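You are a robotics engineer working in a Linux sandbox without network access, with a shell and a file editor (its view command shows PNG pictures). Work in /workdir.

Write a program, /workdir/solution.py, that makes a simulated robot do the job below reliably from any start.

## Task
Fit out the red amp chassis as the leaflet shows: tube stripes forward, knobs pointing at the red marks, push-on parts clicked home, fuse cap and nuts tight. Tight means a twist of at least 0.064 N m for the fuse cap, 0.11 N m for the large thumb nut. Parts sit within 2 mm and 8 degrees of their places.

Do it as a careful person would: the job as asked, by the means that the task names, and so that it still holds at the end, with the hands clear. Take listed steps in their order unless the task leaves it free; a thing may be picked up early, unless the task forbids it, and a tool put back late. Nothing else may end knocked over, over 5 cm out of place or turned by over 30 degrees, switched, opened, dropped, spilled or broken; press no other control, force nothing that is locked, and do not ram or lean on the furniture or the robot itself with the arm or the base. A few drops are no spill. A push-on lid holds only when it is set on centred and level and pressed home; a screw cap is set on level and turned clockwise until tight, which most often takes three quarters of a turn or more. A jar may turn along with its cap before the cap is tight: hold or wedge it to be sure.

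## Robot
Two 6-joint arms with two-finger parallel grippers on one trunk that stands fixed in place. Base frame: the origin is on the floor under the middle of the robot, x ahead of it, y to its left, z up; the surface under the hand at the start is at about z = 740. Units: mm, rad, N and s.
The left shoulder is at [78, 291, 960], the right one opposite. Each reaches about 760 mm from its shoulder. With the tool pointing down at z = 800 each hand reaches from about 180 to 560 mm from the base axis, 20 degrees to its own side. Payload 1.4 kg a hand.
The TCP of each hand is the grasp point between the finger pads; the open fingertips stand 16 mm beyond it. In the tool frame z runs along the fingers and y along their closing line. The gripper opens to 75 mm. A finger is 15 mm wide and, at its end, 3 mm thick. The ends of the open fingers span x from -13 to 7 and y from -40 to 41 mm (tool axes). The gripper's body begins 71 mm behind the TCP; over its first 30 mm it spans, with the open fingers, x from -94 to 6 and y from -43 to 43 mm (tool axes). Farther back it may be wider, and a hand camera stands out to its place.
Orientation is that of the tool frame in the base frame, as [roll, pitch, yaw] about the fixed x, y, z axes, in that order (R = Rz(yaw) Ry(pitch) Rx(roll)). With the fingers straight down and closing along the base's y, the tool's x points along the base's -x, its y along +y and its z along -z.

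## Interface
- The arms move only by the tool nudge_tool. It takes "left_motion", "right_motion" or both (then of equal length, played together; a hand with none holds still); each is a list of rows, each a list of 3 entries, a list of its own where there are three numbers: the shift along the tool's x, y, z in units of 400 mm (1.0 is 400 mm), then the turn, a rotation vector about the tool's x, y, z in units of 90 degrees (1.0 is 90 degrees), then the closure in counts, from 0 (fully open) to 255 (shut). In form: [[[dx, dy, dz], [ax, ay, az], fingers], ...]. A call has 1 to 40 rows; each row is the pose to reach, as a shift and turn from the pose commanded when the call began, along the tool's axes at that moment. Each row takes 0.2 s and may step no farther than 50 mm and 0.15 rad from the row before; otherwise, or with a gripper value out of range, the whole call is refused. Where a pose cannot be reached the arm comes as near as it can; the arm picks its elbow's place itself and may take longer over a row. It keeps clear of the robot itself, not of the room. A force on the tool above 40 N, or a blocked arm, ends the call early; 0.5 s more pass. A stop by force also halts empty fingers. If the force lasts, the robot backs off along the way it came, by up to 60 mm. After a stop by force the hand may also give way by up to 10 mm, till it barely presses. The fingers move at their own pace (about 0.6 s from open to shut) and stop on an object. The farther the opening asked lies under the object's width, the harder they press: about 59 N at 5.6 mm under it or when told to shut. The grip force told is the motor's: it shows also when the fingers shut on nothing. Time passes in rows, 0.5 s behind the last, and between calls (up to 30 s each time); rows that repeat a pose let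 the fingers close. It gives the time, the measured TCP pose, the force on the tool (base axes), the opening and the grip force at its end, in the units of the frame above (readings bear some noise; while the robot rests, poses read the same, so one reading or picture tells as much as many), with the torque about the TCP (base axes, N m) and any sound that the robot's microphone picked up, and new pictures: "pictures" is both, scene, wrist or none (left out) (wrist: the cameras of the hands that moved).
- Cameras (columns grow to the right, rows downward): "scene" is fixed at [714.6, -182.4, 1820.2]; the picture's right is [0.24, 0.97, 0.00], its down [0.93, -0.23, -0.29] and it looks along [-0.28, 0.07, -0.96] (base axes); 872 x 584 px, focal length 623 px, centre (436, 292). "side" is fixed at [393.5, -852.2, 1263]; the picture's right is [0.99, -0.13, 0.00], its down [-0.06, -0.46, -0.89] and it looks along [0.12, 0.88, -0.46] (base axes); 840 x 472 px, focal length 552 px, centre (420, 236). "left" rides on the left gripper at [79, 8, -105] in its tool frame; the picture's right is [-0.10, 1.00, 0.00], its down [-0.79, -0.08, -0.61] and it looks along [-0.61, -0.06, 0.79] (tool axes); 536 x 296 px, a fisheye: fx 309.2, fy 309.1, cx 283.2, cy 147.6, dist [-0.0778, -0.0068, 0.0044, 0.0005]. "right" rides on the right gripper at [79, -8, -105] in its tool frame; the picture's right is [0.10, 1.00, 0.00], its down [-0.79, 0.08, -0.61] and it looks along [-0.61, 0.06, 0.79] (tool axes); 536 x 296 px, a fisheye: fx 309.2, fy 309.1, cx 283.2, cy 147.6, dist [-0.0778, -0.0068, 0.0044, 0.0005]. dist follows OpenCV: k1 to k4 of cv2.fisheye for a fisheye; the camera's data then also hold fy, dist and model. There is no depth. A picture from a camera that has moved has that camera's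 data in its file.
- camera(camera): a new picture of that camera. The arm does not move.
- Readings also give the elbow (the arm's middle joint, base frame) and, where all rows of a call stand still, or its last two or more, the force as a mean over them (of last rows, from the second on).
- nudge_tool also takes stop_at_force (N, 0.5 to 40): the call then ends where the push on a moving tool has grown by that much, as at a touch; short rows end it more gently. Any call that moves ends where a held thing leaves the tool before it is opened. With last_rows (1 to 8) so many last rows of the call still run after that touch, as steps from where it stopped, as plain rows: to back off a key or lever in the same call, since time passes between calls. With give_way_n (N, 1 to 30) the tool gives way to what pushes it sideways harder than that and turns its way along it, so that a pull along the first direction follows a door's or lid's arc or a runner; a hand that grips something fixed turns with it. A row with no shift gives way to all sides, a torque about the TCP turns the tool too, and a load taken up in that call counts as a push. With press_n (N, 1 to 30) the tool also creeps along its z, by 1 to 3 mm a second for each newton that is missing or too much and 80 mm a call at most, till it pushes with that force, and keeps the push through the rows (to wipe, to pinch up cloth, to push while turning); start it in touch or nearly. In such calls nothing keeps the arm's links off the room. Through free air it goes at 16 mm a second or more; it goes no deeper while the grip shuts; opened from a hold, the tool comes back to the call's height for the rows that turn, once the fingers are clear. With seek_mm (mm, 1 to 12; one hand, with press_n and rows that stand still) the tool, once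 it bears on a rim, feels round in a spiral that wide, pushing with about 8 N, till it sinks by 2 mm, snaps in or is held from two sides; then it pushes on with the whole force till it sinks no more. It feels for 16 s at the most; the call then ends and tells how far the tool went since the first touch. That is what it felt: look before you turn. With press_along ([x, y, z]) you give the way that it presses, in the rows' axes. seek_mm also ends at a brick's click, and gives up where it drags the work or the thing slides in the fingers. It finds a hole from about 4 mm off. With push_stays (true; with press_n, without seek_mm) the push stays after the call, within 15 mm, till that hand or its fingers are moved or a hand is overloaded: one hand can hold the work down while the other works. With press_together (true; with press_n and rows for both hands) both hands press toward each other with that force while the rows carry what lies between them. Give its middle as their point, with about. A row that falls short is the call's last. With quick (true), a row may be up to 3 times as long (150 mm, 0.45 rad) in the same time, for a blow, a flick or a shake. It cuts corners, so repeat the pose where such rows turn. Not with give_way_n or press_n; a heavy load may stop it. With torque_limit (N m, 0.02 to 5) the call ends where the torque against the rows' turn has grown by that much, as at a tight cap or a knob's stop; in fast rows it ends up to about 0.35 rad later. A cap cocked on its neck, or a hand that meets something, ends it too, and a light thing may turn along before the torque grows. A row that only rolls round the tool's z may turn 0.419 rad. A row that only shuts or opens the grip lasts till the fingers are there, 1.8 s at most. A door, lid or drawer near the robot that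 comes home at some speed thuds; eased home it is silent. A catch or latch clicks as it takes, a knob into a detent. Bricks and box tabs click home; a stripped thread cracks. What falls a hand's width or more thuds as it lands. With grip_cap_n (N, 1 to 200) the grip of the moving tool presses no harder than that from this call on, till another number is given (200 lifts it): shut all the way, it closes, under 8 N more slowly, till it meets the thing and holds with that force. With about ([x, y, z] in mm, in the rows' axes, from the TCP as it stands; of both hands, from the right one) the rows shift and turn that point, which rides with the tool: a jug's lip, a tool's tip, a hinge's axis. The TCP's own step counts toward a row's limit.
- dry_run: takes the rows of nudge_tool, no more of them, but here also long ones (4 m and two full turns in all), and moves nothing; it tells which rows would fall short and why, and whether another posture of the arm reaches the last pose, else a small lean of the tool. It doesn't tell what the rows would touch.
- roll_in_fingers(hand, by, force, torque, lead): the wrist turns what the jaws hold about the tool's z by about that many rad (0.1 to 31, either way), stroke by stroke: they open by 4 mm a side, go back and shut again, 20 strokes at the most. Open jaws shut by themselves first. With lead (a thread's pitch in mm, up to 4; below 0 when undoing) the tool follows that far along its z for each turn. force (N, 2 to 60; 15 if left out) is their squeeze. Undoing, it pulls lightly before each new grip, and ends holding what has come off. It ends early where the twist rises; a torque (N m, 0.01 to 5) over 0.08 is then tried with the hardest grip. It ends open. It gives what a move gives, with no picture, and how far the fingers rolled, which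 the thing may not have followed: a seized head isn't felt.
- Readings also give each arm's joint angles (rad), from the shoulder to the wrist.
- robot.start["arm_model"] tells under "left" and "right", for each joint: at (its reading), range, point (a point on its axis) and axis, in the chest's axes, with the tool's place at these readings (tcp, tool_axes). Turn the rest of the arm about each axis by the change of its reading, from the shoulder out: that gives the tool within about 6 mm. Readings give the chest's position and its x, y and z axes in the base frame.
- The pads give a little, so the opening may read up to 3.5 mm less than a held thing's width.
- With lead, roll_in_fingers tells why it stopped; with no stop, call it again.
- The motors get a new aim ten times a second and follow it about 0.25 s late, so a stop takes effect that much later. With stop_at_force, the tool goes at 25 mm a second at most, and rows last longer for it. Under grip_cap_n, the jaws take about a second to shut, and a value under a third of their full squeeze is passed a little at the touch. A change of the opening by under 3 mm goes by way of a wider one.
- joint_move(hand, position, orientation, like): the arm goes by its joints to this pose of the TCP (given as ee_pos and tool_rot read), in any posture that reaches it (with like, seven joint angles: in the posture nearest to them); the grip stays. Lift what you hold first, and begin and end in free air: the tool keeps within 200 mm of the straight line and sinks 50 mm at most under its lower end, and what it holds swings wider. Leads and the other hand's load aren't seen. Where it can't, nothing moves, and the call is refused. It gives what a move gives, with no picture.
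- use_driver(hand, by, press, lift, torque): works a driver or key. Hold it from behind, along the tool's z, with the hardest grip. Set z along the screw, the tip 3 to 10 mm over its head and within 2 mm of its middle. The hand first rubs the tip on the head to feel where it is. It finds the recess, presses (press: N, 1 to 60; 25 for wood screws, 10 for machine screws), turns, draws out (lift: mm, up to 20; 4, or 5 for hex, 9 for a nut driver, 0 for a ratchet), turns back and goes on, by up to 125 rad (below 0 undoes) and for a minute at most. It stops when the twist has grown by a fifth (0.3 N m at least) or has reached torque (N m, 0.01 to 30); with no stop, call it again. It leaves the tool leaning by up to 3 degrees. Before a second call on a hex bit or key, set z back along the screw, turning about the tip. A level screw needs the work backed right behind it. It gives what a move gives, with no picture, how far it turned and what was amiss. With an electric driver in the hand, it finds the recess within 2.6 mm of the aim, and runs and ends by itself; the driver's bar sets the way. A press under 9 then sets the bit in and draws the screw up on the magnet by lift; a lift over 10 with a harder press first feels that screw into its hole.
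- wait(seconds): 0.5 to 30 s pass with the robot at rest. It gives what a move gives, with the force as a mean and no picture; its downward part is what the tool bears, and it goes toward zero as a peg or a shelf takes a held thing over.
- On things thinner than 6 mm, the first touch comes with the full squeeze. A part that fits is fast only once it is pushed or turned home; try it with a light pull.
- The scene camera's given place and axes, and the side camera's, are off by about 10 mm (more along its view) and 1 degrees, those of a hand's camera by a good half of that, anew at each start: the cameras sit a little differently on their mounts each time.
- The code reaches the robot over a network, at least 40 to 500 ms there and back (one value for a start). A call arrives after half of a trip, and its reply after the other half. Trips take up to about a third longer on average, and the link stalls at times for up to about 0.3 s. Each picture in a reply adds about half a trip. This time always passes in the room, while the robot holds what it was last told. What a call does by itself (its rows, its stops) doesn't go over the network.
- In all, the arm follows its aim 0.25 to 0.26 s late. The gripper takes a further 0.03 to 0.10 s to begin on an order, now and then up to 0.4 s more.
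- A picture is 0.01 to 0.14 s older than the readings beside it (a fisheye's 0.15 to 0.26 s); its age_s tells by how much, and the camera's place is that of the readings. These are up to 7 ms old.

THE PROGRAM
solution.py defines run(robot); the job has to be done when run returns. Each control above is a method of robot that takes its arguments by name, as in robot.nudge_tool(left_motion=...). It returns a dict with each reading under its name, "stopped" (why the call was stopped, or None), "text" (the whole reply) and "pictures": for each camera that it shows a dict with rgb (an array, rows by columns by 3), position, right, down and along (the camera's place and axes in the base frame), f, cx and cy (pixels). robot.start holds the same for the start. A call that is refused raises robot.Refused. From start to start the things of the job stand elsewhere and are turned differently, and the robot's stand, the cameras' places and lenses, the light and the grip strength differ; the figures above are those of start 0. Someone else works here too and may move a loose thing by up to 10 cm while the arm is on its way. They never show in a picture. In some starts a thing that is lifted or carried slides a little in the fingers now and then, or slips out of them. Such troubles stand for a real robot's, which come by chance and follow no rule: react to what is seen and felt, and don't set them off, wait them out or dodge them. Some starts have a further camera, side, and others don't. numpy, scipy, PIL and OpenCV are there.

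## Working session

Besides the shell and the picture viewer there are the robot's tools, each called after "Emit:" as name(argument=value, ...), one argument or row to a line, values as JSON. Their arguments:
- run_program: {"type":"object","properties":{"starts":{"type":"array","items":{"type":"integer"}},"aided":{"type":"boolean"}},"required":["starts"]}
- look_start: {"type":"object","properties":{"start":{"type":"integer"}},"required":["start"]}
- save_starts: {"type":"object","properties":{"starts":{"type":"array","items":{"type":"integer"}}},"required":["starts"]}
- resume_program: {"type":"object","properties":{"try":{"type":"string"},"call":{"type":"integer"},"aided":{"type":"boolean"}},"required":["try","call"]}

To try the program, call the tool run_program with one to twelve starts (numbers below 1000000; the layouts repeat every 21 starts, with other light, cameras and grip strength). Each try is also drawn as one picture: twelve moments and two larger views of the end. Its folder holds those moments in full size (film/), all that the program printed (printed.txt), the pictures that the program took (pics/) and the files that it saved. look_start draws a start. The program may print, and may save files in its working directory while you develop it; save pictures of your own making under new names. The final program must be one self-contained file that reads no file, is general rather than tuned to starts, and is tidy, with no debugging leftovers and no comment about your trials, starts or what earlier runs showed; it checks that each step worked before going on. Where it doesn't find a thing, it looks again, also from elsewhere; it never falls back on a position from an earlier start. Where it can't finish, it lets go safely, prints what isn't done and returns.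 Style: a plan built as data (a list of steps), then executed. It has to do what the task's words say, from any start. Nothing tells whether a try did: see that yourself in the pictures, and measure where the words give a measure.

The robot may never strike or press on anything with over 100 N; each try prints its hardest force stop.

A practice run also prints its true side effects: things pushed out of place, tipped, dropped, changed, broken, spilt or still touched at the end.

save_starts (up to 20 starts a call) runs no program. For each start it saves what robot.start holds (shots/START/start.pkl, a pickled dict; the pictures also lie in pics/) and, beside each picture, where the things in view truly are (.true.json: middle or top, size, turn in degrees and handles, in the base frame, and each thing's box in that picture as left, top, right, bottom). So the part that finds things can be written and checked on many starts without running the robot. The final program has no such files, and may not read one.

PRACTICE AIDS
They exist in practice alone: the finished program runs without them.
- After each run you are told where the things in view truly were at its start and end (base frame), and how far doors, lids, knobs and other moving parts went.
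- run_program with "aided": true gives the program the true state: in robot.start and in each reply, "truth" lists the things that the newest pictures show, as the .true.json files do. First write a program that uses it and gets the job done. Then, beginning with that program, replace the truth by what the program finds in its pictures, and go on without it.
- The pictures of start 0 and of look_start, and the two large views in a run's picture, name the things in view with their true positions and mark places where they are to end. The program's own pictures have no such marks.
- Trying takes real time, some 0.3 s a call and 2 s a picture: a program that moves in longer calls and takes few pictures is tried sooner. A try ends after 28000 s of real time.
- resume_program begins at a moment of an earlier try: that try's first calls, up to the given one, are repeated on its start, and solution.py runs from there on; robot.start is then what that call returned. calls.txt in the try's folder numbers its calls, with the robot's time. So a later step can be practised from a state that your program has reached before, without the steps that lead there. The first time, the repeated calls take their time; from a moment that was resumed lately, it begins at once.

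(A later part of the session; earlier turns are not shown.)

```bash
cd /workdir && sed -n 513,860p runs/020_start254/trace.txt | grep -v "  pic\|settled\|slid" | sed -E 's/ +/ /g' | cut -c1-200 | head -150
```

```text
 598 1332s ==== step 9 third knob
 604 1346s inspected knob[-184.5 39. 759. ] t0 y84 -> None
 620 1393s sorted; missing [] dish[ 94.6 -415.5 770.2] t0 y90 195; fuse cap[-100. -234.8 760.5] t0 y7 106; thumb nut[-138. -258. 754.5] t0 y15 97; thumb nut[-178.3 -163. 754.5] t0 y-24 61; jewel[ 96.8
 626 1424s inspected knob[-185.2 38.4 760.2] t140 y-178 -> None
 640 1467s sorted; missing [] dish[ 94.6 -415.5 770.2] t0 y90 195; fuse cap[-100. -234.8 760.5] t0 y7 106; thumb nut[-138. -258. 754.5] t0 y15 97; thumb nut[-178.3 -163. 754.5] t0 y-24 61; jewel[ 96.8
 646 1500s refined find knob[-165.5 106.4 759.1] t123 y88 | true-est [ 99.5 -56.4 57.9] t0 y1
 646 1500s inspected knob[-160.2 107.6 759.4] t126 y91 -> knob[-165.5 106.4 759.1] t123 y88 | true-est [ 99.5 -56.4 57.9] t0 y1 score 9
 646 1500s plan pick left cost 41.7 final False width 44 FETCH grasp at [-2.5 -2.3 -2.7] pick pitch 35
 650 1510s near fit knob score 0.4 [-0. -0.5 -0. ] [ 0.1 -0.4 -0. ]
 650 1510s ## third knob: it is no longer where it was
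 657 1527s refined find knob[-165.7 109. 761.2] t104 y-54 | true-est [ 99.7 -59. 55.8] t0 y1
 657 1527s inspected knob[-165.5 106.4 759.1] t123 y88 -> knob[-165.7 109. 761.2] t104 y-54 | true-est [ 99.7 -59. 55.8] t0 y1 score 9
 657 1527s plan pick left cost 39.9 final False width 38 FETCH grasp at [-5.6 2.6 1.6] pick pitch 33
 661 1537s near fit knob score -0.5 [-0.1 -0.2 -0.2] [-0.1 -0.4 -0.5]
 661 1537s ## third knob: it is no longer where it was
 668 1552s refined find knob[-161.3 114.3 760.3] t120 y-112 | true-est [ 95.3 -64.3 56.7] t0 y1
 668 1552s inspected knob[-165.7 109. 761.2] t104 y-54 -> knob[-161.3 114.3 760.3] t120 y-112 | true-est [ 95.3 -64.3 56.7] t0 y1 score 12
 668 1552s plan pick left cost 14.7 final False width 24 FETCH grasp at [-1.6 5.1 -6.1] pick pitch 27
 672 1567s near fit knob score -8.8 [ 0.1 0.4 -0.4] [ 1.1 -0.8 -1.1]
 672 1567s ## third knob: it is no longer where it was
 679 1583s refined find knob[-162.3 107.7 764.1] t132 y91 | true-est [ 96.3 -57.7 52.9] t0 y1
 679 1583s inspected knob[-161.3 114.3 760.3] t120 y-112 -> knob[-162.3 107.7 764.1] t132 y91 | true-est [ 96.3 -57.7 52.9] t0 y1 score 20
 679 1583s plan pick left cost 14.5 final False width 38 FETCH grasp at [-9.5 -8.8 0.8] pick pitch 38
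 683 1595s near fit knob score 3.4 [-1.2 -0.9 -0.2] [0. 0.1 0.1]
 683 1595s refined fit knob[-162.6 107.7 764. ] t133 y94 | true-est [ 96.6 -57.7 53. ] t0 y1
 686 1603s shut 15 N open 8.5
 688 1606s ## third knob: it did not come up in the fingers
 695 1619s refined find knob[-157.8 105.9 765.1] t115 y-22 | true-est [ 91.8 -55.9 51.9] t0 y1
 695 1619s inspected knob[-162.6 107.7 764. ] t133 y94 -> knob[-157.8 105.9 765.1] t115 y-22 | true-est [ 91.8 -55.9 51.9] t0 y1 score 9
 695 1619s plan pick left cost 13.5 final False width 22 FETCH grasp at [ 5.1 -1.7 -6.2] pick pitch 54
 699 1633s near fit knob score -3.6 [-0.1 0.4 -0.1] [ 0.1 -1.4 -0.5]
 699 1633s ## third knob: it is no longer where it was
 706 1652s inspected knob[-157.8 105.9 765.1] t115 y-22 -> None
 722 1693s sorted; missing [] dish[ 94.6 -415.5 770.2] t0 y90 195; fuse cap[-100. -234.8 760.5] t0 y7 106; thumb nut[-138. -258. 754.5] t0 y15 97; thumb nut[-178.3 -163. 754.5] t0 y-24 61; jewel[ 96.8
 728 1726s inspected knob[-186.8 76.8 759.2] t124 y178 -> None
 742 1769s sorted; missing [] dish[ 94.6 -415.5 770.2] t0 y90 195; fuse cap[-100. -234.8 760.5] t0 y7 106; thumb nut[-138. -258. 754.5] t0 y15 97; thumb nut[-178.3 -163. 754.5] t0 y-24 61; jewel[ 96.8
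 749 1799s refined find knob[-188.5 40.7 762. ] t130 y-168 | true-est [122.5 9.3 55. ] t0 y1
 749 1799s inspected knob[-185.7 42.1 758.5] t115 y-180 -> knob[-188.5 40.7 762. ] t130 y-168 | true-est [122.5 9.3 55. ] t0 y1 score 10
 749 1799s plan pick right cost 16.0 final False width 38 FETCH grasp at [-4.7 11.9 -0. ] pick pitch 31
 753 1809s near fit knob score 0.7 [ 0. -0.4 0. ] [ 0.1 -0.3 -0.6]
 753 1809s ## third knob: it is no longer where it was
 760 1826s refined find knob[-186.6 38.2 760. ] t131 y-179 | true-est [120.6 11.8 57. ] t0 y1
 760 1826s inspected knob[-188.5 40.7 762. ] t130 y-168 -> knob[-186.6 38.2 760. ] t131 y-179 | true-est [120.6 11.8 57. ] t0 y1 score 8
 760 1826s ## third knob: no way to take the knob
 766 1844s refined find knob[-183.2 31.6 759.1] t121 y-172 | true-est [117.2 18.4 57.9] t0 y1
 766 1844s inspected knob[-186.6 38.2 760. ] t131 y-179 -> knob[-183.2 31.6 759.1] t121 y-172 | true-est [117.2 18.4 57.9] t0 y1 score 8
 766 1844s ## third knob: no way to take the knob
 772 1859s refined find knob[-189.1 35.5 759.8] t141 y-175 | true-est [123.1 14.5 57.2] t0 y1
 772 1859s inspected knob[-183.2 31.6 759.1] t121 y-172 -> knob[-189.1 35.5 759.8] t141 y-175 | true-est [123.1 14.5 57.2] t0 y1 score 8
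 772 1859s plan pick right cost 22.4 final False width 44 FETCH grasp at [ -2.5 -11.4 -3.8] pick pitch 26
 776 1870s near fit knob score 1.4 [0.7 0.5 0.6] [ 1.2 2.7 -2.2]
 776 1870s refined fit knob[-185.4 37.4 760. ] t141 y-177 | true-est [119.4 12.6 57. ] t0 y1
 780 1881s shut 15 N open 0.0
 782 1884s ## third knob: it did not come up in the fingers
 789 1897s refined find knob[-136.4 59.4 763.1] t35 y7 | true-est [70.4 -9.4 53.9] t0 y1
 789 1897s inspected knob[-185.4 37.4 760. ] t141 y-177 -> knob[-136.4 59.4 763.1] t35 y7 | true-est [70.4 -9.4 53.9] t0 y1 score 9
 789 1897s plan pick left cost 18.1 final False width 30 tool pitch 50 to [-115. 285. 749.] t0 grasp at [ 2.2 -8.1 25.7] pick pitch 23
 794 1915s near fit knob score -1.3 [-0.1 -1. 0.1] [ 0.2 -0.8 -0.6]
 794 1915s ## third knob: it is no longer where it was
 801 1935s inspected knob[-136.4 59.4 763.1] t35 y7 -> None
 815 1974s sorted; missing [] dish[ 94.6 -415.5 770.2] t0 y90 195; fuse cap[-100. -234.8 760.5] t0 y7 106; thumb nut[-138. -258. 754.5] t0 y15 97; thumb nut[-178.3 -163. 754.5] t0 y-24 61; jewel[ 96.8
 821 2006s refined find knob[-163.4 77.4 759.8] t137 y-178 | true-est [ 97.4 -27.4 57.2] t0 y1
 821 2006s inspected knob[-161.5 77.9 760.1] t136 y-177 -> knob[-163.4 77.4 759.8] t137 y-178 | true-est [ 97.4 -27.4 57.2] t0 y1 score 16
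 821 2006s plan pick left cost 21.2 final False width 38 FETCH grasp at [ 0.2 -12.5 -1.6] pick pitch 31
 825 2018s near fit knob score 3.3 [-0.3 -0.9 0.4] [-0. 0.5 -0.1]
 825 2018s refined fit knob[-163.8 77.2 759.4] t137 y-176 | true-est [ 97.8 -27.2 57.6] t0 y1
 830 2029s shut 15 N open 26.4
 831 2030s plan carry left cost 17.6 final False width 28 tool pitch 15 to [-105.6 285. 761.6] t110
 832 2035s ## third knob: it has slipped out of the fingers
 850 2066s sorted; missing [] dish[ 94.6 -415.5 770.2] t0 y90 195; fuse cap[-100. -234.8 760.5] t0 y7 106; thumb nut[-138. -258. 754.5] t0 y15 97; thumb nut[-178.3 -163. 754.5] t0 y-24 61; jewel[ 96.8
 856 2095s refined find knob[-223.6 246.2 754.1] t30 y-165 | true-est [ 0.6 -2.2 -1.1] t29 y-97
 856 2095s inspected knob[-223.5 246. 753.5] t26 y165 -> knob[-223.6 246.2 754.1] t30 y-165 | true-est [ 0.6 -2.2 -1.1] t29 y-97 score 13
 856 2095s plan pick left cost 3.7 final True width 30 tool pitch 30 to [-68.6 110.1 807. ] t0 grasp at [ 0. 2.2 29.2] pick pitch 10
 860 2104s near fit knob score 11.3 [-1. -0.9 -0.5] [-0.6 -0. -0.6]
 860 2104s refined fit knob[-223.2 247.1 753.6] t28 y-165 | true-est [ 0.2 -3.1 -0.6] t29 y-97
 863 2110s shut 15 N open 30.4
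 864 2111s plan carry left cost 1.8 final True width 30 tool pitch 30 to [-68.6 110.1 807. ] t0
 867 2120s held knob[-69.1 110.7 843.3] t0 y-0 | true-est [ 1.1 0.3 -0.3] t6 y0 open 30.4
 868 2121s shut 45 N open 30.2
 877 2136s height dip 4.22 xy [ 1.2 -0.5] aim [-0.1 -0. 2.5]
 879 2138s press 4 origin [-67.2 110.6 806.7] z 836.7 lag -0.2 T 0.000 open 30.2 grip 40 rows 2
 880 2138s press 8 origin [-67.6 111.4 805.4] z 835.5 lag -0.3 T 0.020 open 30.2 grip 40 rows 2
 881 2140s press 14 origin [-68.8 111.4 803.9] z 834.0 lag -0.4 T 0.000 open 29.9 grip 40 rows 2
 882 2141s !! click/push_home/press ['heard: snap'] 
 882 2141s press 20 origin [-69.3 112.4 801.2] z 831.3 lag -0.6 T -0.050 open 29.8 grip 39 rows 2
 890 2152s near fit knob score 24.7 [-0.3 0.1 -2.7] [0. 0.2 1.4]
 890 2152s refined fit knob[-68.1 110.3 817.8] t0 y-1 | true-est [ 2.1 -0.3 -0.8] t0 y0
 890 2152s fitted
 890 2152s ==== step 10 fuse
 895 2169s refined find fuse[ -24.7 -235. 765.4] t0 y-11 | true-est [-0.3 -0. -0.4] t0 y0
 895 2169s inspected fuse[ -25. -235. 765.] t0 y0 -> fuse[ -24.7 -235. 765.4] t0 y-11 | true-est [-0.3 -0. -0.4] t0 y0 score 4
 895 2169s plan pick right cost 3.1 final True width 6 tool pitch 0 to [ -68.6 -134.9 805. ] t0 grasp at [-1.3 -0.7 40. ] pick pitch 0
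 899 2178s near fit fuse score 1.5 [-0.1 0.1 0.1] [ 0.1 0.2 -0.2]
 899 2178s refined fit fuse[ -23.9 -234.7 765.2] t0 y-11 | true-est [-1.1 -0.3 -0.2] t0 y0
 903 2186s shut 45 N open 4.9
 904 2188s plan carry right cost 0.6 final True width 6 tool pitch 0 to [ -68.6 -135. 805. ] t0
 907 2197s held fuse[ -68.8 -136.3 852.2] t0 y75 | true-est [ 0.8 -0.7 0.8] t0 y86 open 4.9
 914 2209s height dip 11.36 xy [0.2 1.5] aim [-0. 0. 11.]
 915 2211s height leave 4.57 xy [0.6 1.8] aim [-0. 0. 4.]
 918 2214s fitted
 918 2214s ==== step 11 pilot jewel
 928 2240s refined find jewel[ 97.2 -216.9 758.7] t0 y57 | true-est [-0.2 -0.1 -0.7] t0 y-34
 928 2240s inspected jewel[ 96.8 -217. 758.5] t0 y56 -> jewel[ 97.2 -216.9 758.7] t0 y57 | true-est [-0.2 -0.1 -0.7] t0 y-34 score 7
 928 2240s plan pick right cost 5.5 final True width 17 tool pitch 10 to [-68.5 -75. 807.5] t0 grasp at [ 0.5 0.1 25.3] pick pitch 10
 932 2252s near fit jewel score 9.8 [-0. 0. -0.4] [-0.4 -0.7 -0. ]
 932 2252s refined fit jewel[ 97.3 -217.3 758.7] t0 y57 | true-est [-0.3 0.3 -0.7] t0 y-34
 937 2262s shut 45 N open 15.4
 938 2264s plan carry right cost 2.2 final True width 17 tool pitch 10 to [-68.4 -75.1 807.5] t0
 942 2280s held jewel[-68.7 -75.8 836.3] t0 y-75 | true-est [ 1.7 -2.2 1.7] t0 y-165 open 15.4
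 952 2297s height dip 2.81 xy [0.3 0.7] aim [-0. -0. -0.]
 953 2298s !! click_from_above/push_home/press ['heard: snap'] 
 953 2298s press 4 origin [-69.9 -73.5 804.5] z 831.4 lag 0.1 T -0.050 open 15.4 grip 39 rows 2
 957 2302s fitted
 957 2302s ==== step 12 fuse cap
 962 2314s refined find fuse cap[ -99.9 -235.1 760.3] t0 y4 | true-est [-0.1 0.1 -0.3] t0 y0
 962 2314s inspected fuse cap[-100. -234.8 760.5] t0 y7 -> fuse cap[ -99.9 -235.1 760.3] t0 y4 | true-est [-0.1 0.1 -0.3] t0 y0 score 30
 962 2314s plan pick right cost 6.5 final True width 19 tool pitch 40 to [ -68.3 -135.1 818. ] t0 grasp at [-1.8 -6.7 20.4] pick pitch 40
 966 2324s near fit fuse cap score 15.7 [ 0.2 -0. -0.5] [-0. -0.3 0.4]
 966 2324s refined fit fuse cap[ -99.6 -234.2 761.1] t0 y4 | true-est [-0.4 -0.8 -1.1] t0 y0
 970 2332s shut 45 N open 18.0
 971 2333s plan carry right cost 6.0 final True width 19 tool pitch 40 to [ -68.3 -135.1 818. ] t0
 974 2338s held fuse cap[ -69. -135.5 858.8] t0 y0 | true-est [0. 0.5 0.2] t0 y-4 open 18.0
 980 2348s height dip 1.86 xy [0.3 0.2] aim [ 0.2 -0.1 -1. ]
 980 2348s height screw 1.86 xy [0.3 0.2] aim [ 0.2 -0.1 -1. ]
 981 2353s press 3 origin z 840.7 lag -0.1 T 0.070 open 18.1 grip 41 rows 22
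 982 2354s height screw 2.37 xy [-0.3 -0.8] aim [ 0.2 -0.1 1.9]
 983 2355s height screw 3.98 xy [-0.6 1.3] aim [ 0.2 -0.1 11.9]
1020 2483s !! fit/screw [] stopped in row 4 (right hand): the torque grew by the amount asked; the commanded pose is now the measured one
1024 2489s !! fit/screw [] stopped in row 4 (right hand): the torque grew by the amount asked; the commanded pose is now the measured one
1027 2492s fitted
1027 2492s ==== step 13 guard
1034 2506s refined find guard[-127.7 -26.9 754.9] t0 y-174 | true-est [-3.3 29.9 5.1] t15 y5
1034 2506s inspected guard[-131.6 1.2 766.5] t0 y6 -> guard[-127.7 -26.9 754.9] t0 y-174 | true-est [-3.3 29.9 5.1] t15 y5 score 23
1034 2506s ## guard: no way to take the guard
1040 2522s inspected guard[-127.7 -26.9 754.9] t0 y-174 -> None
1053 2558s sorted; missing [] dish[ 94.6 -415.5 770.2] t0 y90 195; thumb nut[-137.7 -258. 754.5] t0 y18 23; thumb nut[-178.5 -163.7 754.5] t0 y-17 63; guard[-130. 2. 766.5] t0 y6 84
1059 2579s inspected guard[-130. 2. 766.5] t0 y6 -> None
1075 2622s sorted; missing [] dish[ 94.6 -415.5 770.2] t0 y90 195; thumb nut[-137.7 -258. 754.5] t0 y18 23; thumb nut[-178.5 -163.7 754.5] t0 y-17 63; guard[-129.3 1.5 766.5] t0 y-174 70
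1081 2643s refined find guard[-127.8 -26.4 755.4] t0 y-175 | true-est [-3.2 29.4 4.6] t15 y5
1081 2643s inspected guard[-129.3 1.5 766.5] t0 y-174 -> guard[-127.8 -26.4 755.4] t0 y-175 | true-est [-3.2 29.4 4.6] t15 y5 score 40
1081 2643s ## guard: no way to take the guard
1087 2656s refined find guard[-127.5 -23.3 754.7] t0 y-175 | true-est [-3.5 26.3 5.3] t15 y5
1087 2656s inspected guard[-127.8 -26.4 755.4] t0 y-175 -> guard[-127.5 -23.3 754.7] t0 y-175 | true-est [-3.5 26.3 5.3] t15 y5 score 27
```

```bash
cd /workdir && cat src/p7_finding.py
```

```text
# ---------------------------------------------------------------- finding the parts

COARSE, FINE = 0, 1
WOOD_OVER_BOARD = np.float32([.54, .39, .11])
TINT_BINS = np.array([(-1.8, .15, 22), (-1.5, .05, 52), (-.5, .07, 38)])
BENCH = (-256, 256), (-544, 544)
TILE, CELL = 32, 4
SCALE = 1.1


def solid_corners(solid):
    x, y, z, half_x, half_y, radius, half_z = solid
    rim = radius * spokes(10)[:, :2] if radius else grid(np.linspace(-half_x, half_x, 4), np.linspace(-half_y, half_y, 4))
    return np.vstack([np.c_[rim, np.full(len(rim), way * half_z)] for way in (-1, 1)]) + (x, y, z)


def footprint(picture, bodies, margin=1, above=-np.inf):
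    """The pixels that some bodies cover, or those of their solids that reach above a height."""
    mask = np.zeros(picture.rgb.shape[:2], np.uint8)
    for body in bodies:
        seen = inverse(picture.pose) @ body.pose
        for solid in body.shape.solids:
            if body.pose[Z, 3] + solid[2] + solid[6] < above:
                continue
            corners = carry(seen, solid_corners(solid))
            corners = corners[corners[:, Z] > 10]
            if len(corners) > 2:
                cv2.fillConvexPoly(mask, cv2.convexHull(np.round(picture.project(corners)).astype(np.int32)), 1)
    return cv2.dilate(mask, np.ones((2 * margin + 1,) * 2, np.uint8)) > 0


class Scan:
    """For every pixel of a picture, how much it speaks for an edge in each of 8 directions and for each material."""

    def __init__(self, picture, world, known=(), focus=None):
        """Known parts and the fixtures do not count; with a focus, only where they stand before that place."""
        if focus is not None:
            picture = picture.shrunk(min(1, SCALE * length(focus - picture.pose[:3, 3]) / picture.focal))
        self.picture, self.fixtures = picture, Solids([world.board, world.chassis])
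        height, width = picture.rgb.shape[:2]
        rough = grid(np.arange(-1, height / 4 + 1), np.arange(-1, width / 4 + 1))[:, ::-1] * 4 + 1.5

        def enlarged(values):
            values = values.reshape(-1, int(np.ceil(width / 4)) + 2, values.shape[-1]).astype(np.float32)
            return cv2.resize(values, None, fx=4, fy=4)[4:height + 4, 4:width + 4]

        floor = enlarged(picture.hits(rough, BOARD))
        board = on_board(floor)
        wood = ~board & (np.abs(floor[..., X]) < 250) & (np.abs(floor[..., Y]) < 600)
        unknown = (picture.covered == 0) & ~footprint(picture, [world.chassis, *world.others, *known], 2)
        backdrop, unknown = footprint(picture, [world.board]), unknown & ~footprint(picture, [world.board], above=800)
        tints = self.tints(board & unknown & ~backdrop, wood & unknown & ~backdrop)
        materials = self.material_layers(tints, board & unknown & ~backdrop, board)
        if focus is not None:
            eye = picture.pose[:3, 3]
            points = eye + picture.rays(rough) * (length(focus - eye) - 10)
            unknown = (picture.covered == 0) & (enlarged(Solids([world.chassis, *world.others, *known]).block(points, eye)[:, None]) < .1)
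            unknown &= ~footprint(picture, [part for part in known if length(part.middle - focus) < 60], 2)
        wooden = (tints[..., 1] > .22) & (tints[..., 2] > .3)
        unknown &= ~(footprint(picture, [world.board], 2) & (cv2.dilate(np.uint8(wooden), np.ones((3, 3))) > 0))
        leads = (tints[..., 1] > 1) | (tints[..., 1:] < -.2).all(-1)
        unknown &= ~(wood & (cv2.dilate(np.uint8(leads), np.ones((5, 5))) > 0))
        layers = self.edge_layers(unknown) + materials
        disc = cv2.getStructuringElement(cv2.MORPH_ELLIPSE, (5, 5) if picture.fisheye else (3, 3))
        self.maps = np.zeros((2, len(layers), height, width), np.int8)
        for k, layer in enumerate(layers):
            for level, spreaded in ((COARSE, cv2.dilate(layer, disc) if k < 8 else layer), (FINE, layer)):
                chance = .12 + cv2.blur(spreaded, (21, 21)) if k < 8 else 0
                self.maps[level, k] = np.clip(spreaded - chance, -1, 1) * 100
        seam = cv2.morphologyEx(np.uint8(board | (floor[..., X] < TABLE_EDGE)), cv2.MORPH_GRADIENT, disc) > 0
        self.maps[:, :, seam] = np.minimum(self.maps[:, :, seam], 10)
        self.maps *= unknown

    def edge_layers(self, unknown):
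        across, down = (cv2.Sobel(self.picture.sharp, -1, *order) / 8 for order in ((1, 0), (0, 1)))
        xx, yy, xy = (across * across).sum(-1), (down * down).sum(-1), (across * down).sum(-1)
        strength = np.sqrt(xx + yy)
        noise = np.percentile(strength[unknown], 30) if unknown.any() else 1
        ridge = (strength / (cv2.dilate(strength, np.ones((3, 3))) + .008 + noise)) ** 2
        doubled = np.arctan2(-2 * xy, yy - xx)
        return [(ridge * np.maximum(np.cos(doubled - np.float32(k * np.pi / 4)), 0) ** 2).astype(np.float32) for k in range(8)]

    def tints(self, board, wood):
        floor = np.vstack([self.picture.sharp[board], self.picture.sharp[wood] - WOOD_OVER_BOARD, tone([COLOURS["board"]])])
        red, green, blue = np.moveaxis(self.picture.sharp - np.median(floor, 0), -1, 0)
        return np.stack([(red + green + blue) / 3, red - green, green - blue], -1)

    def material_layers(self, tints, board, over_board):
        first, step, count = TINT_BINS.T
        shape = tuple(count.astype(int))
        bins = np.ravel_multi_index(np.moveaxis(((tints - first) / step).astype(int), -1, 0), shape, mode="clip")
        usual = [gaussian_filter(np.bincount(bins[region], minlength=np.prod(shape)).reshape(shape) / (region.sum() + 1), .8)
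                 for region in (board, ~over_board & (self.picture.covered == 0))]
        usual = np.reshape(usual, (2, -1)) + 1e-5
        centres, layers = (grid(*map(np.arange, shape)) + .5) * step + first, []
        for mean, deviation in MATERIALS.values():
            likely = np.exp(-(((centres - mean) / deviation) ** 2).sum(-1) / 2) * np.prod(step / deviation) / 15.75
            layers.append((np.minimum(np.log(.35 + .65 * likely / usual), 2) / 2).astype(np.float32)[1 - over_board, bins])
        light = self.picture.sharp.mean(-1)
        return layers + [np.minimum(2.6 * cv2.morphologyEx(light, cv2.MORPH_TOPHAT, np.ones((5, 5))) - .3, 1)]

    def explain(self, body):
        """Let the pixels of a body count no longer."""
        self.maps[:, :, footprint(self.picture, [body])] = 0

    def score(self, kind, poses, offsets, level):
        """The evidence for a kind of part at each pose, moved by each offset."""
        picture, count = self.picture, 56 + 90 * (kind is GUARD)
        middles = carry(poses, [kind.middle])
        local = carry(inverse(picture.pose), middles[:, 0])
        centres = picture.project(local)
        scores = np.zeros((len(poses), offsets.shape[-2]), np.float32)
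        near = np.flatnonzero((np.abs(centres - picture.size / 2) < picture.size / 2 + 15).all(-1) & (local[:, Z] > 40)
                              & ((length(local) < 520) | (not picture.fisheye)))
        if not len(near):
            return scores
        seen = (inverse(picture.pose) @ poses[near]).astype(np.float32)
        points, directions, sizes, materials = kind.features(inverse(seen)[:, :3, 3])
        scale = np.minimum(picture.focal / length(local[near]), 1.6)[:, None]
        weights = np.cumsum(sizes * np.where(materials == EDGE, scale / 4, scale ** 2 / 50) + 1e-6, 1)
        rows = np.arange(len(near))[:, None]
        chosen = np.searchsorted((weights / weights[:, -1:] + rows).ravel(), (np.arange(count) + .5) / count + rows) - rows * len(materials)
        points, directions, materials = carry(seen, points[rows, chosen]), directions[rows, chosen], materials[chosen]
        pixels = picture.project(points)
        ahead = picture.project(points + directions @ np.swapaxes(seen[:, :3, :3], 1, 2)) - pixels
        layers = np.where(materials == EDGE, np.round(np.arctan2(ahead[..., 1], ahead[..., 0]) * 8 / np.pi).astype(int) % 8,
                          8 + materials)
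        _, height, width = self.maps[level].shape
        index = (layers * height * width + np.round(pixels).astype(int) @ (1, width)).astype(np.int32)
        index[((pixels < 0) | (pixels > picture.size - 1)).any(-1)] = 2 ** 30
        moves = picture.pixels(middles[near] + np.broadcast_to(offsets, scores.shape + (3,))[near]) - centres[near, None]
        moves = (np.round(moves).astype(int) @ (1, width)).astype(np.int32)
        self.maps[level, -1, -1, -1] = 0
        values = self.maps[level].take(index[:, :, None] + moves[:, None], mode="clip")
        scores[near] = values.sum(1, dtype=np.int16) * weights[:, -1:] / (100 * count)
        return scores


def total_score(scans, kind, poses, offsets=np.zeros((1, 3)), level=FINE):
    offsets = np.broadcast_to(offsets, (len(poses),) + offsets.shape[-2:])
    return np.vstack([sum(scan.score(kind, poses[k:k + 400], offsets[k:k + 400], level) for scan in scans)
                      for k in range(0, len(poses), 400)])


def attitudes(kind, leaning):
    """The ways in which a part may stand or lie, or a small one lean, with its middle at the origin."""
    poses = [framed(axes, (0, 0, 0)) for axes in Rotation.random(400, 0).as_matrix() if leaning and kind.extent < 35 and abs(axes[Z, Z]) < .98]
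    for tilt in {*kind.tilts, *kind.rolls}:
        if tilt % 180 == 0:
            headings, spins = [0], np.arange(0, 360, (5 if kind is GUARD else 20) if kind.block else 360)
        else:
            headings, spins = np.arange(0, 360, 15 if kind.height > 50 else 30), kind.rolls.get(tilt, [0])
        poses += [turn(Z, angle * DEG) @ turn(Y, tilt * DEG) @ turn(Z, spin * DEG) for angle in headings for spin in spins]
    return np.array(poses) @ shift(*-kind.middle)


def bench_tiles(centre=None, radius=None):
    """The middles of the squares of the bench, or of those round a place."""
    tiles = grid(*(np.arange(low, high, TILE) + TILE / 2 for low, high in BENCH), [0])
    return tiles if centre is None else tiles[length(tiles[:, :2] - centre[:2]) < radius + TILE / 2]


def promise(scans, tiles):
    """For each material, how strongly the pictures agree on it somewhere over each square."""
    cells = tiles[:, None] + grid(*[np.arange(-14, 15, 4)] * 2, [8, 18, 30])
    cells[..., Z] += floor_under(cells)
    total = np.zeros((len(MATERIALS),) + cells.shape[:2], np.float32)
    for scan in scans:
        picture = scan.picture
        local = carry(inverse(picture.pose), cells)
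        pixels = picture.project(local)
        seen = picture.shows(pixels) & (local[..., Z] > 40) & ((length(local) < 520) | (not picture.fisheye))
        columns, rows = np.round(pixels[seen]).astype(int).T
        for k, layer in enumerate(scan.maps[FINE, 8:-1]):
            total[k, seen] += cv2.blur(layer.astype(np.float32), (5, 5) if picture.fisheye else (3, 3))[rows, columns]
    return total.max(-1)


def polish(scans, kind, poses, rng):
    """Better poses near the given ones, and their scores. Only long parts and toppled knobs may lean."""
    rows, tilts = np.arange(len(poses)), poses[:, Z, Z]
    level_ones = (np.abs(tilts) > .99) | (kind.height < 50 and kind is not KNOB)
    for level, swing, step in ((COARSE, 8, 2.5), (COARSE, 6, 1.5), (FINE, 4, 1.2), (FINE, 2.5, .8), (FINE, 1.5, .7)):
        turns = rng.normal(size=(len(poses), 12, 6)) * swing * DEG * (1, 1, 1, 0, 0, 0) * np.clip(60 / kind.extent, .3, 2)
        turns[:, 0] = turns[level_ones, :, :2] = 0
        middles = shift(*carry(poses, [kind.middle])[:, 0].T)[:, None]
        trials = put_down(kind, about(middles, twist(turns)) @ poses[:, None])
        offsets = grid(*[np.arange(-2, 3) * step] * 2, [0])
        scores = total_score(scans, kind, trials.reshape(-1, 4, 4), offsets, level).reshape(len(poses), 12, -1)
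        scores = (scores - NEVER * (np.abs(trials[..., Z, Z] - tilts[:, None]) > .3)[..., None]).reshape(len(poses), -1)
        trial, offset = np.divmod(scores.argmax(1), len(offsets))
        poses = shift(*offsets[offset].T) @ trials[rows, trial]
    return poses, scores.max(1)


def plausibility(kind, poses, fixtures):
    """How much the evidence for each pose counts: less if it is toppled, and nothing inside a fixture."""
    inside = fixtures.distance(carry(poses, [kind.middle])[:, 0] - (0, 0, 4)) < -1
    return np.where(upright(poses), 1, kind.toppled) * (in_holder(kind, poses) | ~inside)


def candidates(scans, kind, ways, tiles, seeds, rng, count):
    """The likeliest poses of a kind of part on some squares of the bench, and their scores."""
    tiles = tiles + np.outer(floor_under(tiles), (0, 0, 1))
    ways = shift(z=kind.holders[2] * (kind is GUARD) - carry(ways, kind.hull)[..., Z].min(1)) @ ways
    poses = (shift(*tiles.T)[:, None] @ ways).reshape(-1, 4, 4)
    offsets = np.zeros((len(tiles), 1, 3)) + grid(*[np.arange(-TILE / 2, TILE / 2, CELL) + CELL / 2] * 2, [0])
    offsets[..., Z] = floor_under(tiles[:, None] + offsets) - tiles[:, None, Z]
    offsets = np.repeat(offsets, len(ways), 0)
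    scores = total_score(scans, kind, poses, offsets, COARSE)
    poses = shift(*offsets[np.arange(len(poses)), scores.argmax(1)].T) @ poses
    scores, middles, chosen = scores.max(1) * plausibility(kind, poses, scans[0].fixtures), carry(poses, [kind.middle])[:, 0], []
    for _ in range(count):
        best = scores.argmax()
        chosen.append(best)
        apart = length(middles - middles[best])
        alike = (poses[:, :3, Z] @ poses[best, :3, Z] > .7) & ((poses[:, :3, X] @ poses[best, :3, X] > .5) | (not kind.block))
        scores[(apart < kind.height / 4 + 10) & alike] = -NEVER
        scores[apart < 25] *= .85
    seeds = [*seeds, put_down(kind, shift(*middles[chosen[0]]))]
    return polish(scans, kind, np.array([*poses[chosen], *seeds]), rng)


def find_parts(scans, wanted, tiles, guesses, leaning):
    """Explain the pictures by the wanted kinds of part, the clearest first; places where parts were guessed go first."""
    wanted, found, rng = list(wanted), [], np.random.default_rng(0)

    def merit(kind, poses, scores):
        places = np.array([guess.middle for guess in guesses if guess.shape is kind] + [(0, 0, 0)])
        apart = length(carry(poses, [kind.middle]) - places).min(1)
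        return scores * plausibility(kind, poses, scans[0].fixtures) * (1 + .4 * np.exp(-(apart / 9) ** 2))

    for _ in range(4):
        pool, promises = {}, promise(scans, tiles)
        for kind in dict.fromkeys(wanted):
            order = np.argsort(-promises[kind.materials].max(0))[:int(6 + kind.extent // 15) * (1 + wanted.count(kind))]
            seeds = [guess.pose for guess in guesses if guess.shape is kind]
            seeds += [put_down(kind, shift(*place)) for place in kind.holders[0] if length(tiles[:, :2] - place).min() < TILE]
            pool[kind] = candidates(scans, kind, attitudes(kind, leaning), tiles[order], seeds, rng, 4 + 3 * wanted.count(kind))
        fresh = {kind: scores.copy() for kind, (_, scores) in pool.items()}
        before = len(found)
        while pool:
            merits = {kind: merit(kind, *pool[kind]) for kind in pool}
            kind = max(merits, key=lambda kind: merits[kind].max())
            best = merits[kind].argmax()
            pose, score = pool[kind][0][best], pool[kind][1][best]
            if min(score, 2 * merits[kind][best]) < .6 * kind.least or score < .5 * fresh[kind][best]:
                del pool[kind]
                continue
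            found.append(Part(kind, pose, None, score))
            wanted.remove(kind)
            for scan in scans:
                scan.explain(found[-1])
            pool = {kind: (poses, total_score(scans, kind, poses)[:, 0]) for kind, (poses, _) in pool.items() if kind in wanted}
        if not wanted or len(found) == before:
            break
    return found


def resting_spread(part, sway, slide, sink):
    """The covariance of a resting part's pose that may be off by sway degrees, by slide mm sideways and by sink mm in height."""
    lean = .2 if abs(part.pose[Z, Z]) > .999 or levelled(part.shape, part.pose) is not part.pose else .7 * sway
    return recast(spread((lean, lean, sway), (slide, slide, sink)), inverse(part.pose) @ shift(*part.middle))


def best_near(scans, kind, pose, cov):
    """The pose that the scans speak for most, given an expected one and its covariance, and its score."""
    rng, root = np.random.default_rng(0), np.linalg.cholesky(cov)
    draws = np.vstack([np.zeros(6), rng.normal(size=(700, 6))])
    for level, scatter in (COARSE, .5), (COARSE, .3), (FINE, .15), (FINE, 0):
        poses = pose @ twist(draws @ root.T)
        scores = total_score(scans, kind, poses, level=level)[:, 0]
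        order = np.argsort((draws ** 2).sum(1) * kind.least / 20 - scores)[:8]
        draws = np.vstack([draws[order], np.repeat(draws[order], 30, 0) + scatter * rng.normal(size=(240, 6))])
    return poses[order[0]], scores[order[0]]


def refine(part, pictures, world, cov):
    """Fit a part's pose to its edges, and read its marks."""
    part.cov, evidence = cov, 0
    for picture in map(copy.copy, pictures):
        picture.assume(picture.pose, picture.cov + spread(.05, .2))
        adjust(picture, [part], (4, 3, 2, 2), world.hidden)
    for picture in map(copy.copy, pictures if len(part.odds) > 1 else []):
        picture.assume(picture.pose, spread(.05, .7))
        adjust(picture, [Body(part.shape, part.pose, spread(1e-3, 1e-2))], (3, 2, 2))
        evidence = evidence + mark_evidence(part, picture, world)
    part.weigh(evidence)


def mark_places(part, eyes):
    """For each variant, points on a tube's stripe or round a shield's hole and beside them, and how well each eye would see them."""
    kind, poses = part.shape, part.pose @ part.shape.variants
    if kind.hole:
        points, normal = np.array([(kind.hole + out) * spokes(12) + (0, 0, kind.height) for out in (-1.8, 1.8, 5)]), poses[:, :3, Z]
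    else:
        low, high, radius = kind.stripe
        points = np.array([[(-radius * np.cos(angle), radius * np.sin(angle), z) for z in np.linspace(low + 2, high - 2, 12)]
                           for angle in np.array([0, -2.9, 2.9]) / radius])
        normal = -poses[:, :3, X]
    points = carry(poses[:, None], points)
    views = unit(eyes[..., None, :] - points[:, 0].mean(1))
    clarity = np.clip(((views * normal).sum(-1) - (.25 if kind.hole else .45)) / .3, 0, 1)
    return points, clarity * np.clip(views[..., Z] / .4, .3 if kind is PREAMP else 1, 1)


def mark_evidence(part, picture, world):
    """For each variant of a part's pose, the log odds that the picture gives it."""
    eye = picture.pose[:3, 3]
    points, clarity = mark_places(part, eye)
    pixels = picture.pixels(points)
    seen = picture.shows(pixels).all(1) & (clarity > 0)[:, None]
    seen[seen] = ~world.hidden(points[:, 0][seen], eye, part)
    mark, beside, other = np.moveaxis(sample(picture.sharp, pixels).mean(-1), 1, 0)
    contrast = np.abs(mark - beside) - np.abs(other - beside) if part.shape.hole else mark - np.maximum(beside, other)
    contrast = np.sort(np.where(seen, contrast, np.inf), 1)[np.arange(len(seen)), seen.sum(1) // (2 if part.shape.hole else 4)]
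    contrast = np.nan_to_num(contrast, posinf=0) / (.7 if part.shape in (POWER, RECTIFIER) else .2)
    lowest = -1.5 if part.shape.hole else -3
    return clarity * (seen.mean(1) > .4) * np.clip(lowest + (6 - lowest) * contrast, lowest, 6 + np.maximum(contrast, 0))
```

```bash
cd /workdir && cat dev/lg.py tools/pics.py dev/t8.py dev/t9.py; cat tools/lay.py; sed -n 1,28p runs/020_start254/trace.txt | grep -v settled | cut -c1-900 | tail -8
```

```text
import sys,pickle,glob; sys.path.insert(0,'/workdir/dev')
from core import *
np.set_printoptions(suppress=True, precision=1, linewidth=200)
NAMES={'small pre':PREAMP,'black power':POWER,'brown rect':RECTIFIER,'tube shield':SHIELD,'pointer':KNOB,'ceramic':FUSE,'green pilot':JEWEL,'fuse cap':CAP,'large thumb':NUT,'tube guard':GUARD}
KINDS={k.name:k for k in [*NAMES.values(),DISH]}
def kind_of(name): return next((v for k,v in NAMES.items() if name.startswith(k)),None)
def entries(run,start):
    with open('/workdir/runs/%03d_start%d/log.pkl'%(int(run),int(start)),'rb') as f:
        while True:
            try: yield pickle.load(f)
            except (EOFError,pickle.UnpicklingError): return
def picture(e):
    p=Picture(e['pic']); p.assume(e['M'],e['cov'])
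    if 'covered' in e: p.covered=np.unpackbits(e['covered'])[:p.covered.size].reshape(p.covered.shape)
    return p
def world_of(e):
    w=World(); w.chassis.pose=e['chassis']; w.easel.pose=e['easel']; w.others=[w.easel]; w.base=w.trunk.pose=e['base']
    for n,p,f in e['parts']: w.parts.append(Part(KINDS[n],p,None,20,f))
    return w
def true_near(e,kind,place):
    T=[t for t in e['truth'] if kind_of(t['name']) is kind]
    return min(T,key=lambda t:length(np.array(t['centre'])-e['c']-place),default=None)
def sheet(images,out,cols=3,scale=1,labels=None):
    ims=[cv2.resize(np.ascontiguousarray(i),None,fx=scale,fy=scale,interpolation=cv2.INTER_CUBIC) for i in images]; h=max(i.shape[0] for i in ims); w=max(i.shape[1] for i in ims)
    S=np.zeros((h*((len(ims)-1)//cols+1),w*cols,3),np.uint8)
    for k,i in enumerate(ims):
        if labels: cv2.putText(i,str(labels[k]),(3,14),0,.5,(255,0,0),1)
        S[k//cols*h:k//cols*h+i.shape[0],k%cols*w:k%cols*w+i.shape[1]]=i
    cv2.imwrite('/workdir/v/'+out,S[...,::-1])
class Still:
    def __init__(s,e): s.start=e['read']
def arm_of(e,w,hand=None):
    hand=hand or e['cam']; a=Arm(Still(e),hand,w)
    if hand==e['cam']: a.errors=e['errors'].copy(); a.finger_mount=e['mount']@inverse(twist(a.errors[9:]))
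    a.aim=a.joints(); return a
"""pics.py RUN START cols scale i j k... -> v/p.png"""
import sys; sys.path.insert(0,'/workdir/dev')
from lg import *
want=list(map(int,sys.argv[5:])); E={e['i']:e['pic']['rgb'] for e in entries(*sys.argv[1:3]) if e['i'] in want}
sheet([E[i] for i in want],'p.png',int(sys.argv[3]),float(sys.argv[4]),want)
"""t8.py RUN START [first last leaning]: replay sort_out on logged pictures"""
from lg import *
import time,resource
run,start=sys.argv[1:3]; E=[]
for e in entries(run,start):
    if len(sys.argv)>3:
        if e['i']>int(sys.argv[4]): break
        if e['i']>=int(sys.argv[3]) and 'M' in e: E.append(e)
    else:
        if not e['tag'].startswith('begin'): break
        if 'M' in e: E.append(e)
last=[e for e in E if 'parts' in e][-1]; w=world_of(last); w.parts=[p for p in w.parts if p.fitted]
kinds=[s.kind for s in PLAN]+[DISH]
for p in w.parts: kinds.remove(p.shape)
P=[picture(e) for e in E]; t0=time.process_time()
found=find_parts([Scan(p,w,w.parts) for p in P],kinds,bench_tiles(),[],len(sys.argv)>5)
T={}
for e in E:
    for t in e['truth']:
        if kind_of(t['name']): T[t['name'],*np.round(np.array(t['centre'])/15)]=t
s=''
for p in found:
    kinds.remove(p.shape)
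    if p.shape is DISH: continue
    c=[t for t in T.values() if kind_of(t['name']) is p.shape]
    t=min(c,key=lambda t:length(np.array(t['centre'])-last['c']-p.middle),default=None)
    d=length(np.array(t['centre'])-last['c']-p.middle) if t else 99
    if d>5 or p.score<1.5*p.shape.least or abs(tilt_of(p.pose)/DEG-t['tilt'])>10: s+=f" | {p.shape.name} {p.middle.round()} s{p.score:.0f} d{d:.0f} t{tilt_of(p.pose)/DEG:.0f}/{t and t['tilt']}"
print(start,len(P),'pics %.0fs %dMB'%(time.process_time()-t0,resource.getrusage(0).ru_maxrss/1000),'missing',[k.name for k in kinds],s)
"""t9.py RUN START name x y [first last]: scores at the true place of a part, with crops"""
from lg import *
run,start,name,x,y=sys.argv[1:6]; kind=KINDS[name]; E=[]
for e in entries(run,start):
    if len(sys.argv)>6:
        if e['i']>int(sys.argv[7]): break
        if e['i']<int(sys.argv[6]): continue
    elif not e['tag'].startswith('begin'): break
    if 'M' in e: E.append(e)
last=[e for e in E if 'parts' in e][-1]; w=world_of(last); w.parts=[p for p in w.parts if p.fitted]
place=np.array([float(x),float(y),760]); t=min((t for t in (true_near(e,kind,place) for e in E) if t),key=lambda t:length(np.array(t['centre'])-last['c']-place)); m=np.array(t['centre'])-last['c']
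P=[picture(e) for e in E]; S=[Scan(p,w,w.parts) for p in P]; tiles=bench_tiles(m,20); allt=bench_tiles()
pr=promise(S,allt)[kind.materials].max(0); rank=(-pr).argsort().argsort(); print('tile ranks',sorted(rank[length(allt[:,:2]-m[:2])<40]))
poses,scores=candidates(S,kind,attitudes(kind,False),tiles,[],np.random.default_rng(0),4); b=scores.argmax(); print(m,t['tilt'],'best',scores.round(),carry(poses[b],[kind.middle])[0],tilt_of(poses[b])/DEG)
ims=[];lab=[]
for e,p,s in zip(E,P,S):
    c=p.pixels(m[None])[0]
    if (c>0).all() and (c<p.size).all() and carry(inverse(p.pose),[m])[0,2]>0:
        ims.append(cv2.getRectSubPix(p.rgb,(110,110),tuple(map(float,c)))); lab.append('%d %.0f'%(e['i'],total_score([s],kind,poses[b:b+1])[0,0]))
sheet(ims[:12],sys.argv[0][:2]+'_%s_%s.png'%(start,name[:3]),6,1.6,lab)
import sys; sys.path.insert(0,'/workdir/tools')
from truth import things
SH={'black power':'P','brown rect':'R','ceramic':'f','fuse cap':'C','green pilot':'J','large thumb':'N','pointer':'K','small pre':'p','tube shield':'S','amp ch':'CH','tube guard':'G'}
def short(n): return next((v for k,v in SH.items() if n.startswith(k)),n)
if __name__=='__main__':
  for s in (map(int,sys.argv[1:]) if len(sys.argv)>1 else range(21)):
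    print(s,' '.join(f"{short(t['name'])}({t['centre'][0]},{t['centre'][1]},{t['centre'][2]-740}"+(f" t{t['tilt']}y{t['yaw']}" if t['tilt']>3 else '')+')' for t in things(s) if short(t['name']) not in 'fG'))
  50  122s   pic 24 right begin/explore moved 0.2deg 1.7mm hand [1.2 1.5 0.2] chassis [-0.1 -0.1] 0.0
  53  124s   pic 26 right begin/explore moved 0.3deg 0.8mm hand [-0.4 -1.2  0. ] chassis [-0.1 -0.1] 0.0
  55  129s   pic 27 right begin/explore moved 0.3deg 1.5mm hand [-0.2 -1.3 -0.1] chassis [-0.2 -0.2] 0.0
  57  133s   pic 28 right begin/explore moved 0.3deg 1.6mm hand [0.8 1.5 0.1] chassis [-0.2 -0.2] 0.0
  59  137s   pic 29 right begin/explore moved 0.2deg 0.7mm hand [ 0.2 -1.   0.3] chassis [-0.2 -0.2] 0.0
  61  140s   pic 30 right begin/explore moved 0.3deg 1.4mm hand [-0.3 -0.9  0.8] chassis [-0.2 -0.2] 0.0
  63  145s   pic 31 right begin/explore moved 0.2deg 0.6mm hand [-0.7 -0.6 -0. ] chassis [-0.2 -0.2] 0.0
  63  145s sorted; missing [] guard[-166.3    0.2  766.5] t0 y180 351; dish[  94.6 -415.5  770.2] t0 y90 195; power tube[  95.2 -299.3  791.5] t0 y-7 163; fuse cap[-100.  -234.8  760.5] t0 y7 106; rectifier[ -78.5 -348.8  766.5] t78 y89 104; thumb nut[-138.  -258.   754.5] t0 y15 97; shield[-102.3  379.1  773. ] t0 y-8 83; knob[-135.2  235.2  759. ] t0 y-24 80; shield[-171.7  156.3  782. ] t0 y-17 76; knob[-94. 322. 759.] t0 y2 73; power tube[ -22.6 -266.   765.1] t93 y179 75; thumb nut[-178.3 -163.   754.5] t0 y-24 61; preamp tube[ 37. 337. 777.] t0 y-2 54; jewel[  96.8 -217.   758.5] t0 y56 40; preamp tube[ -6. 272. 777.] t0 y23 27; fuse[ -24.7 -235.   765. ] t0 y-27 9; knob[-184.5   39.   759. ] t0 y84 9
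```

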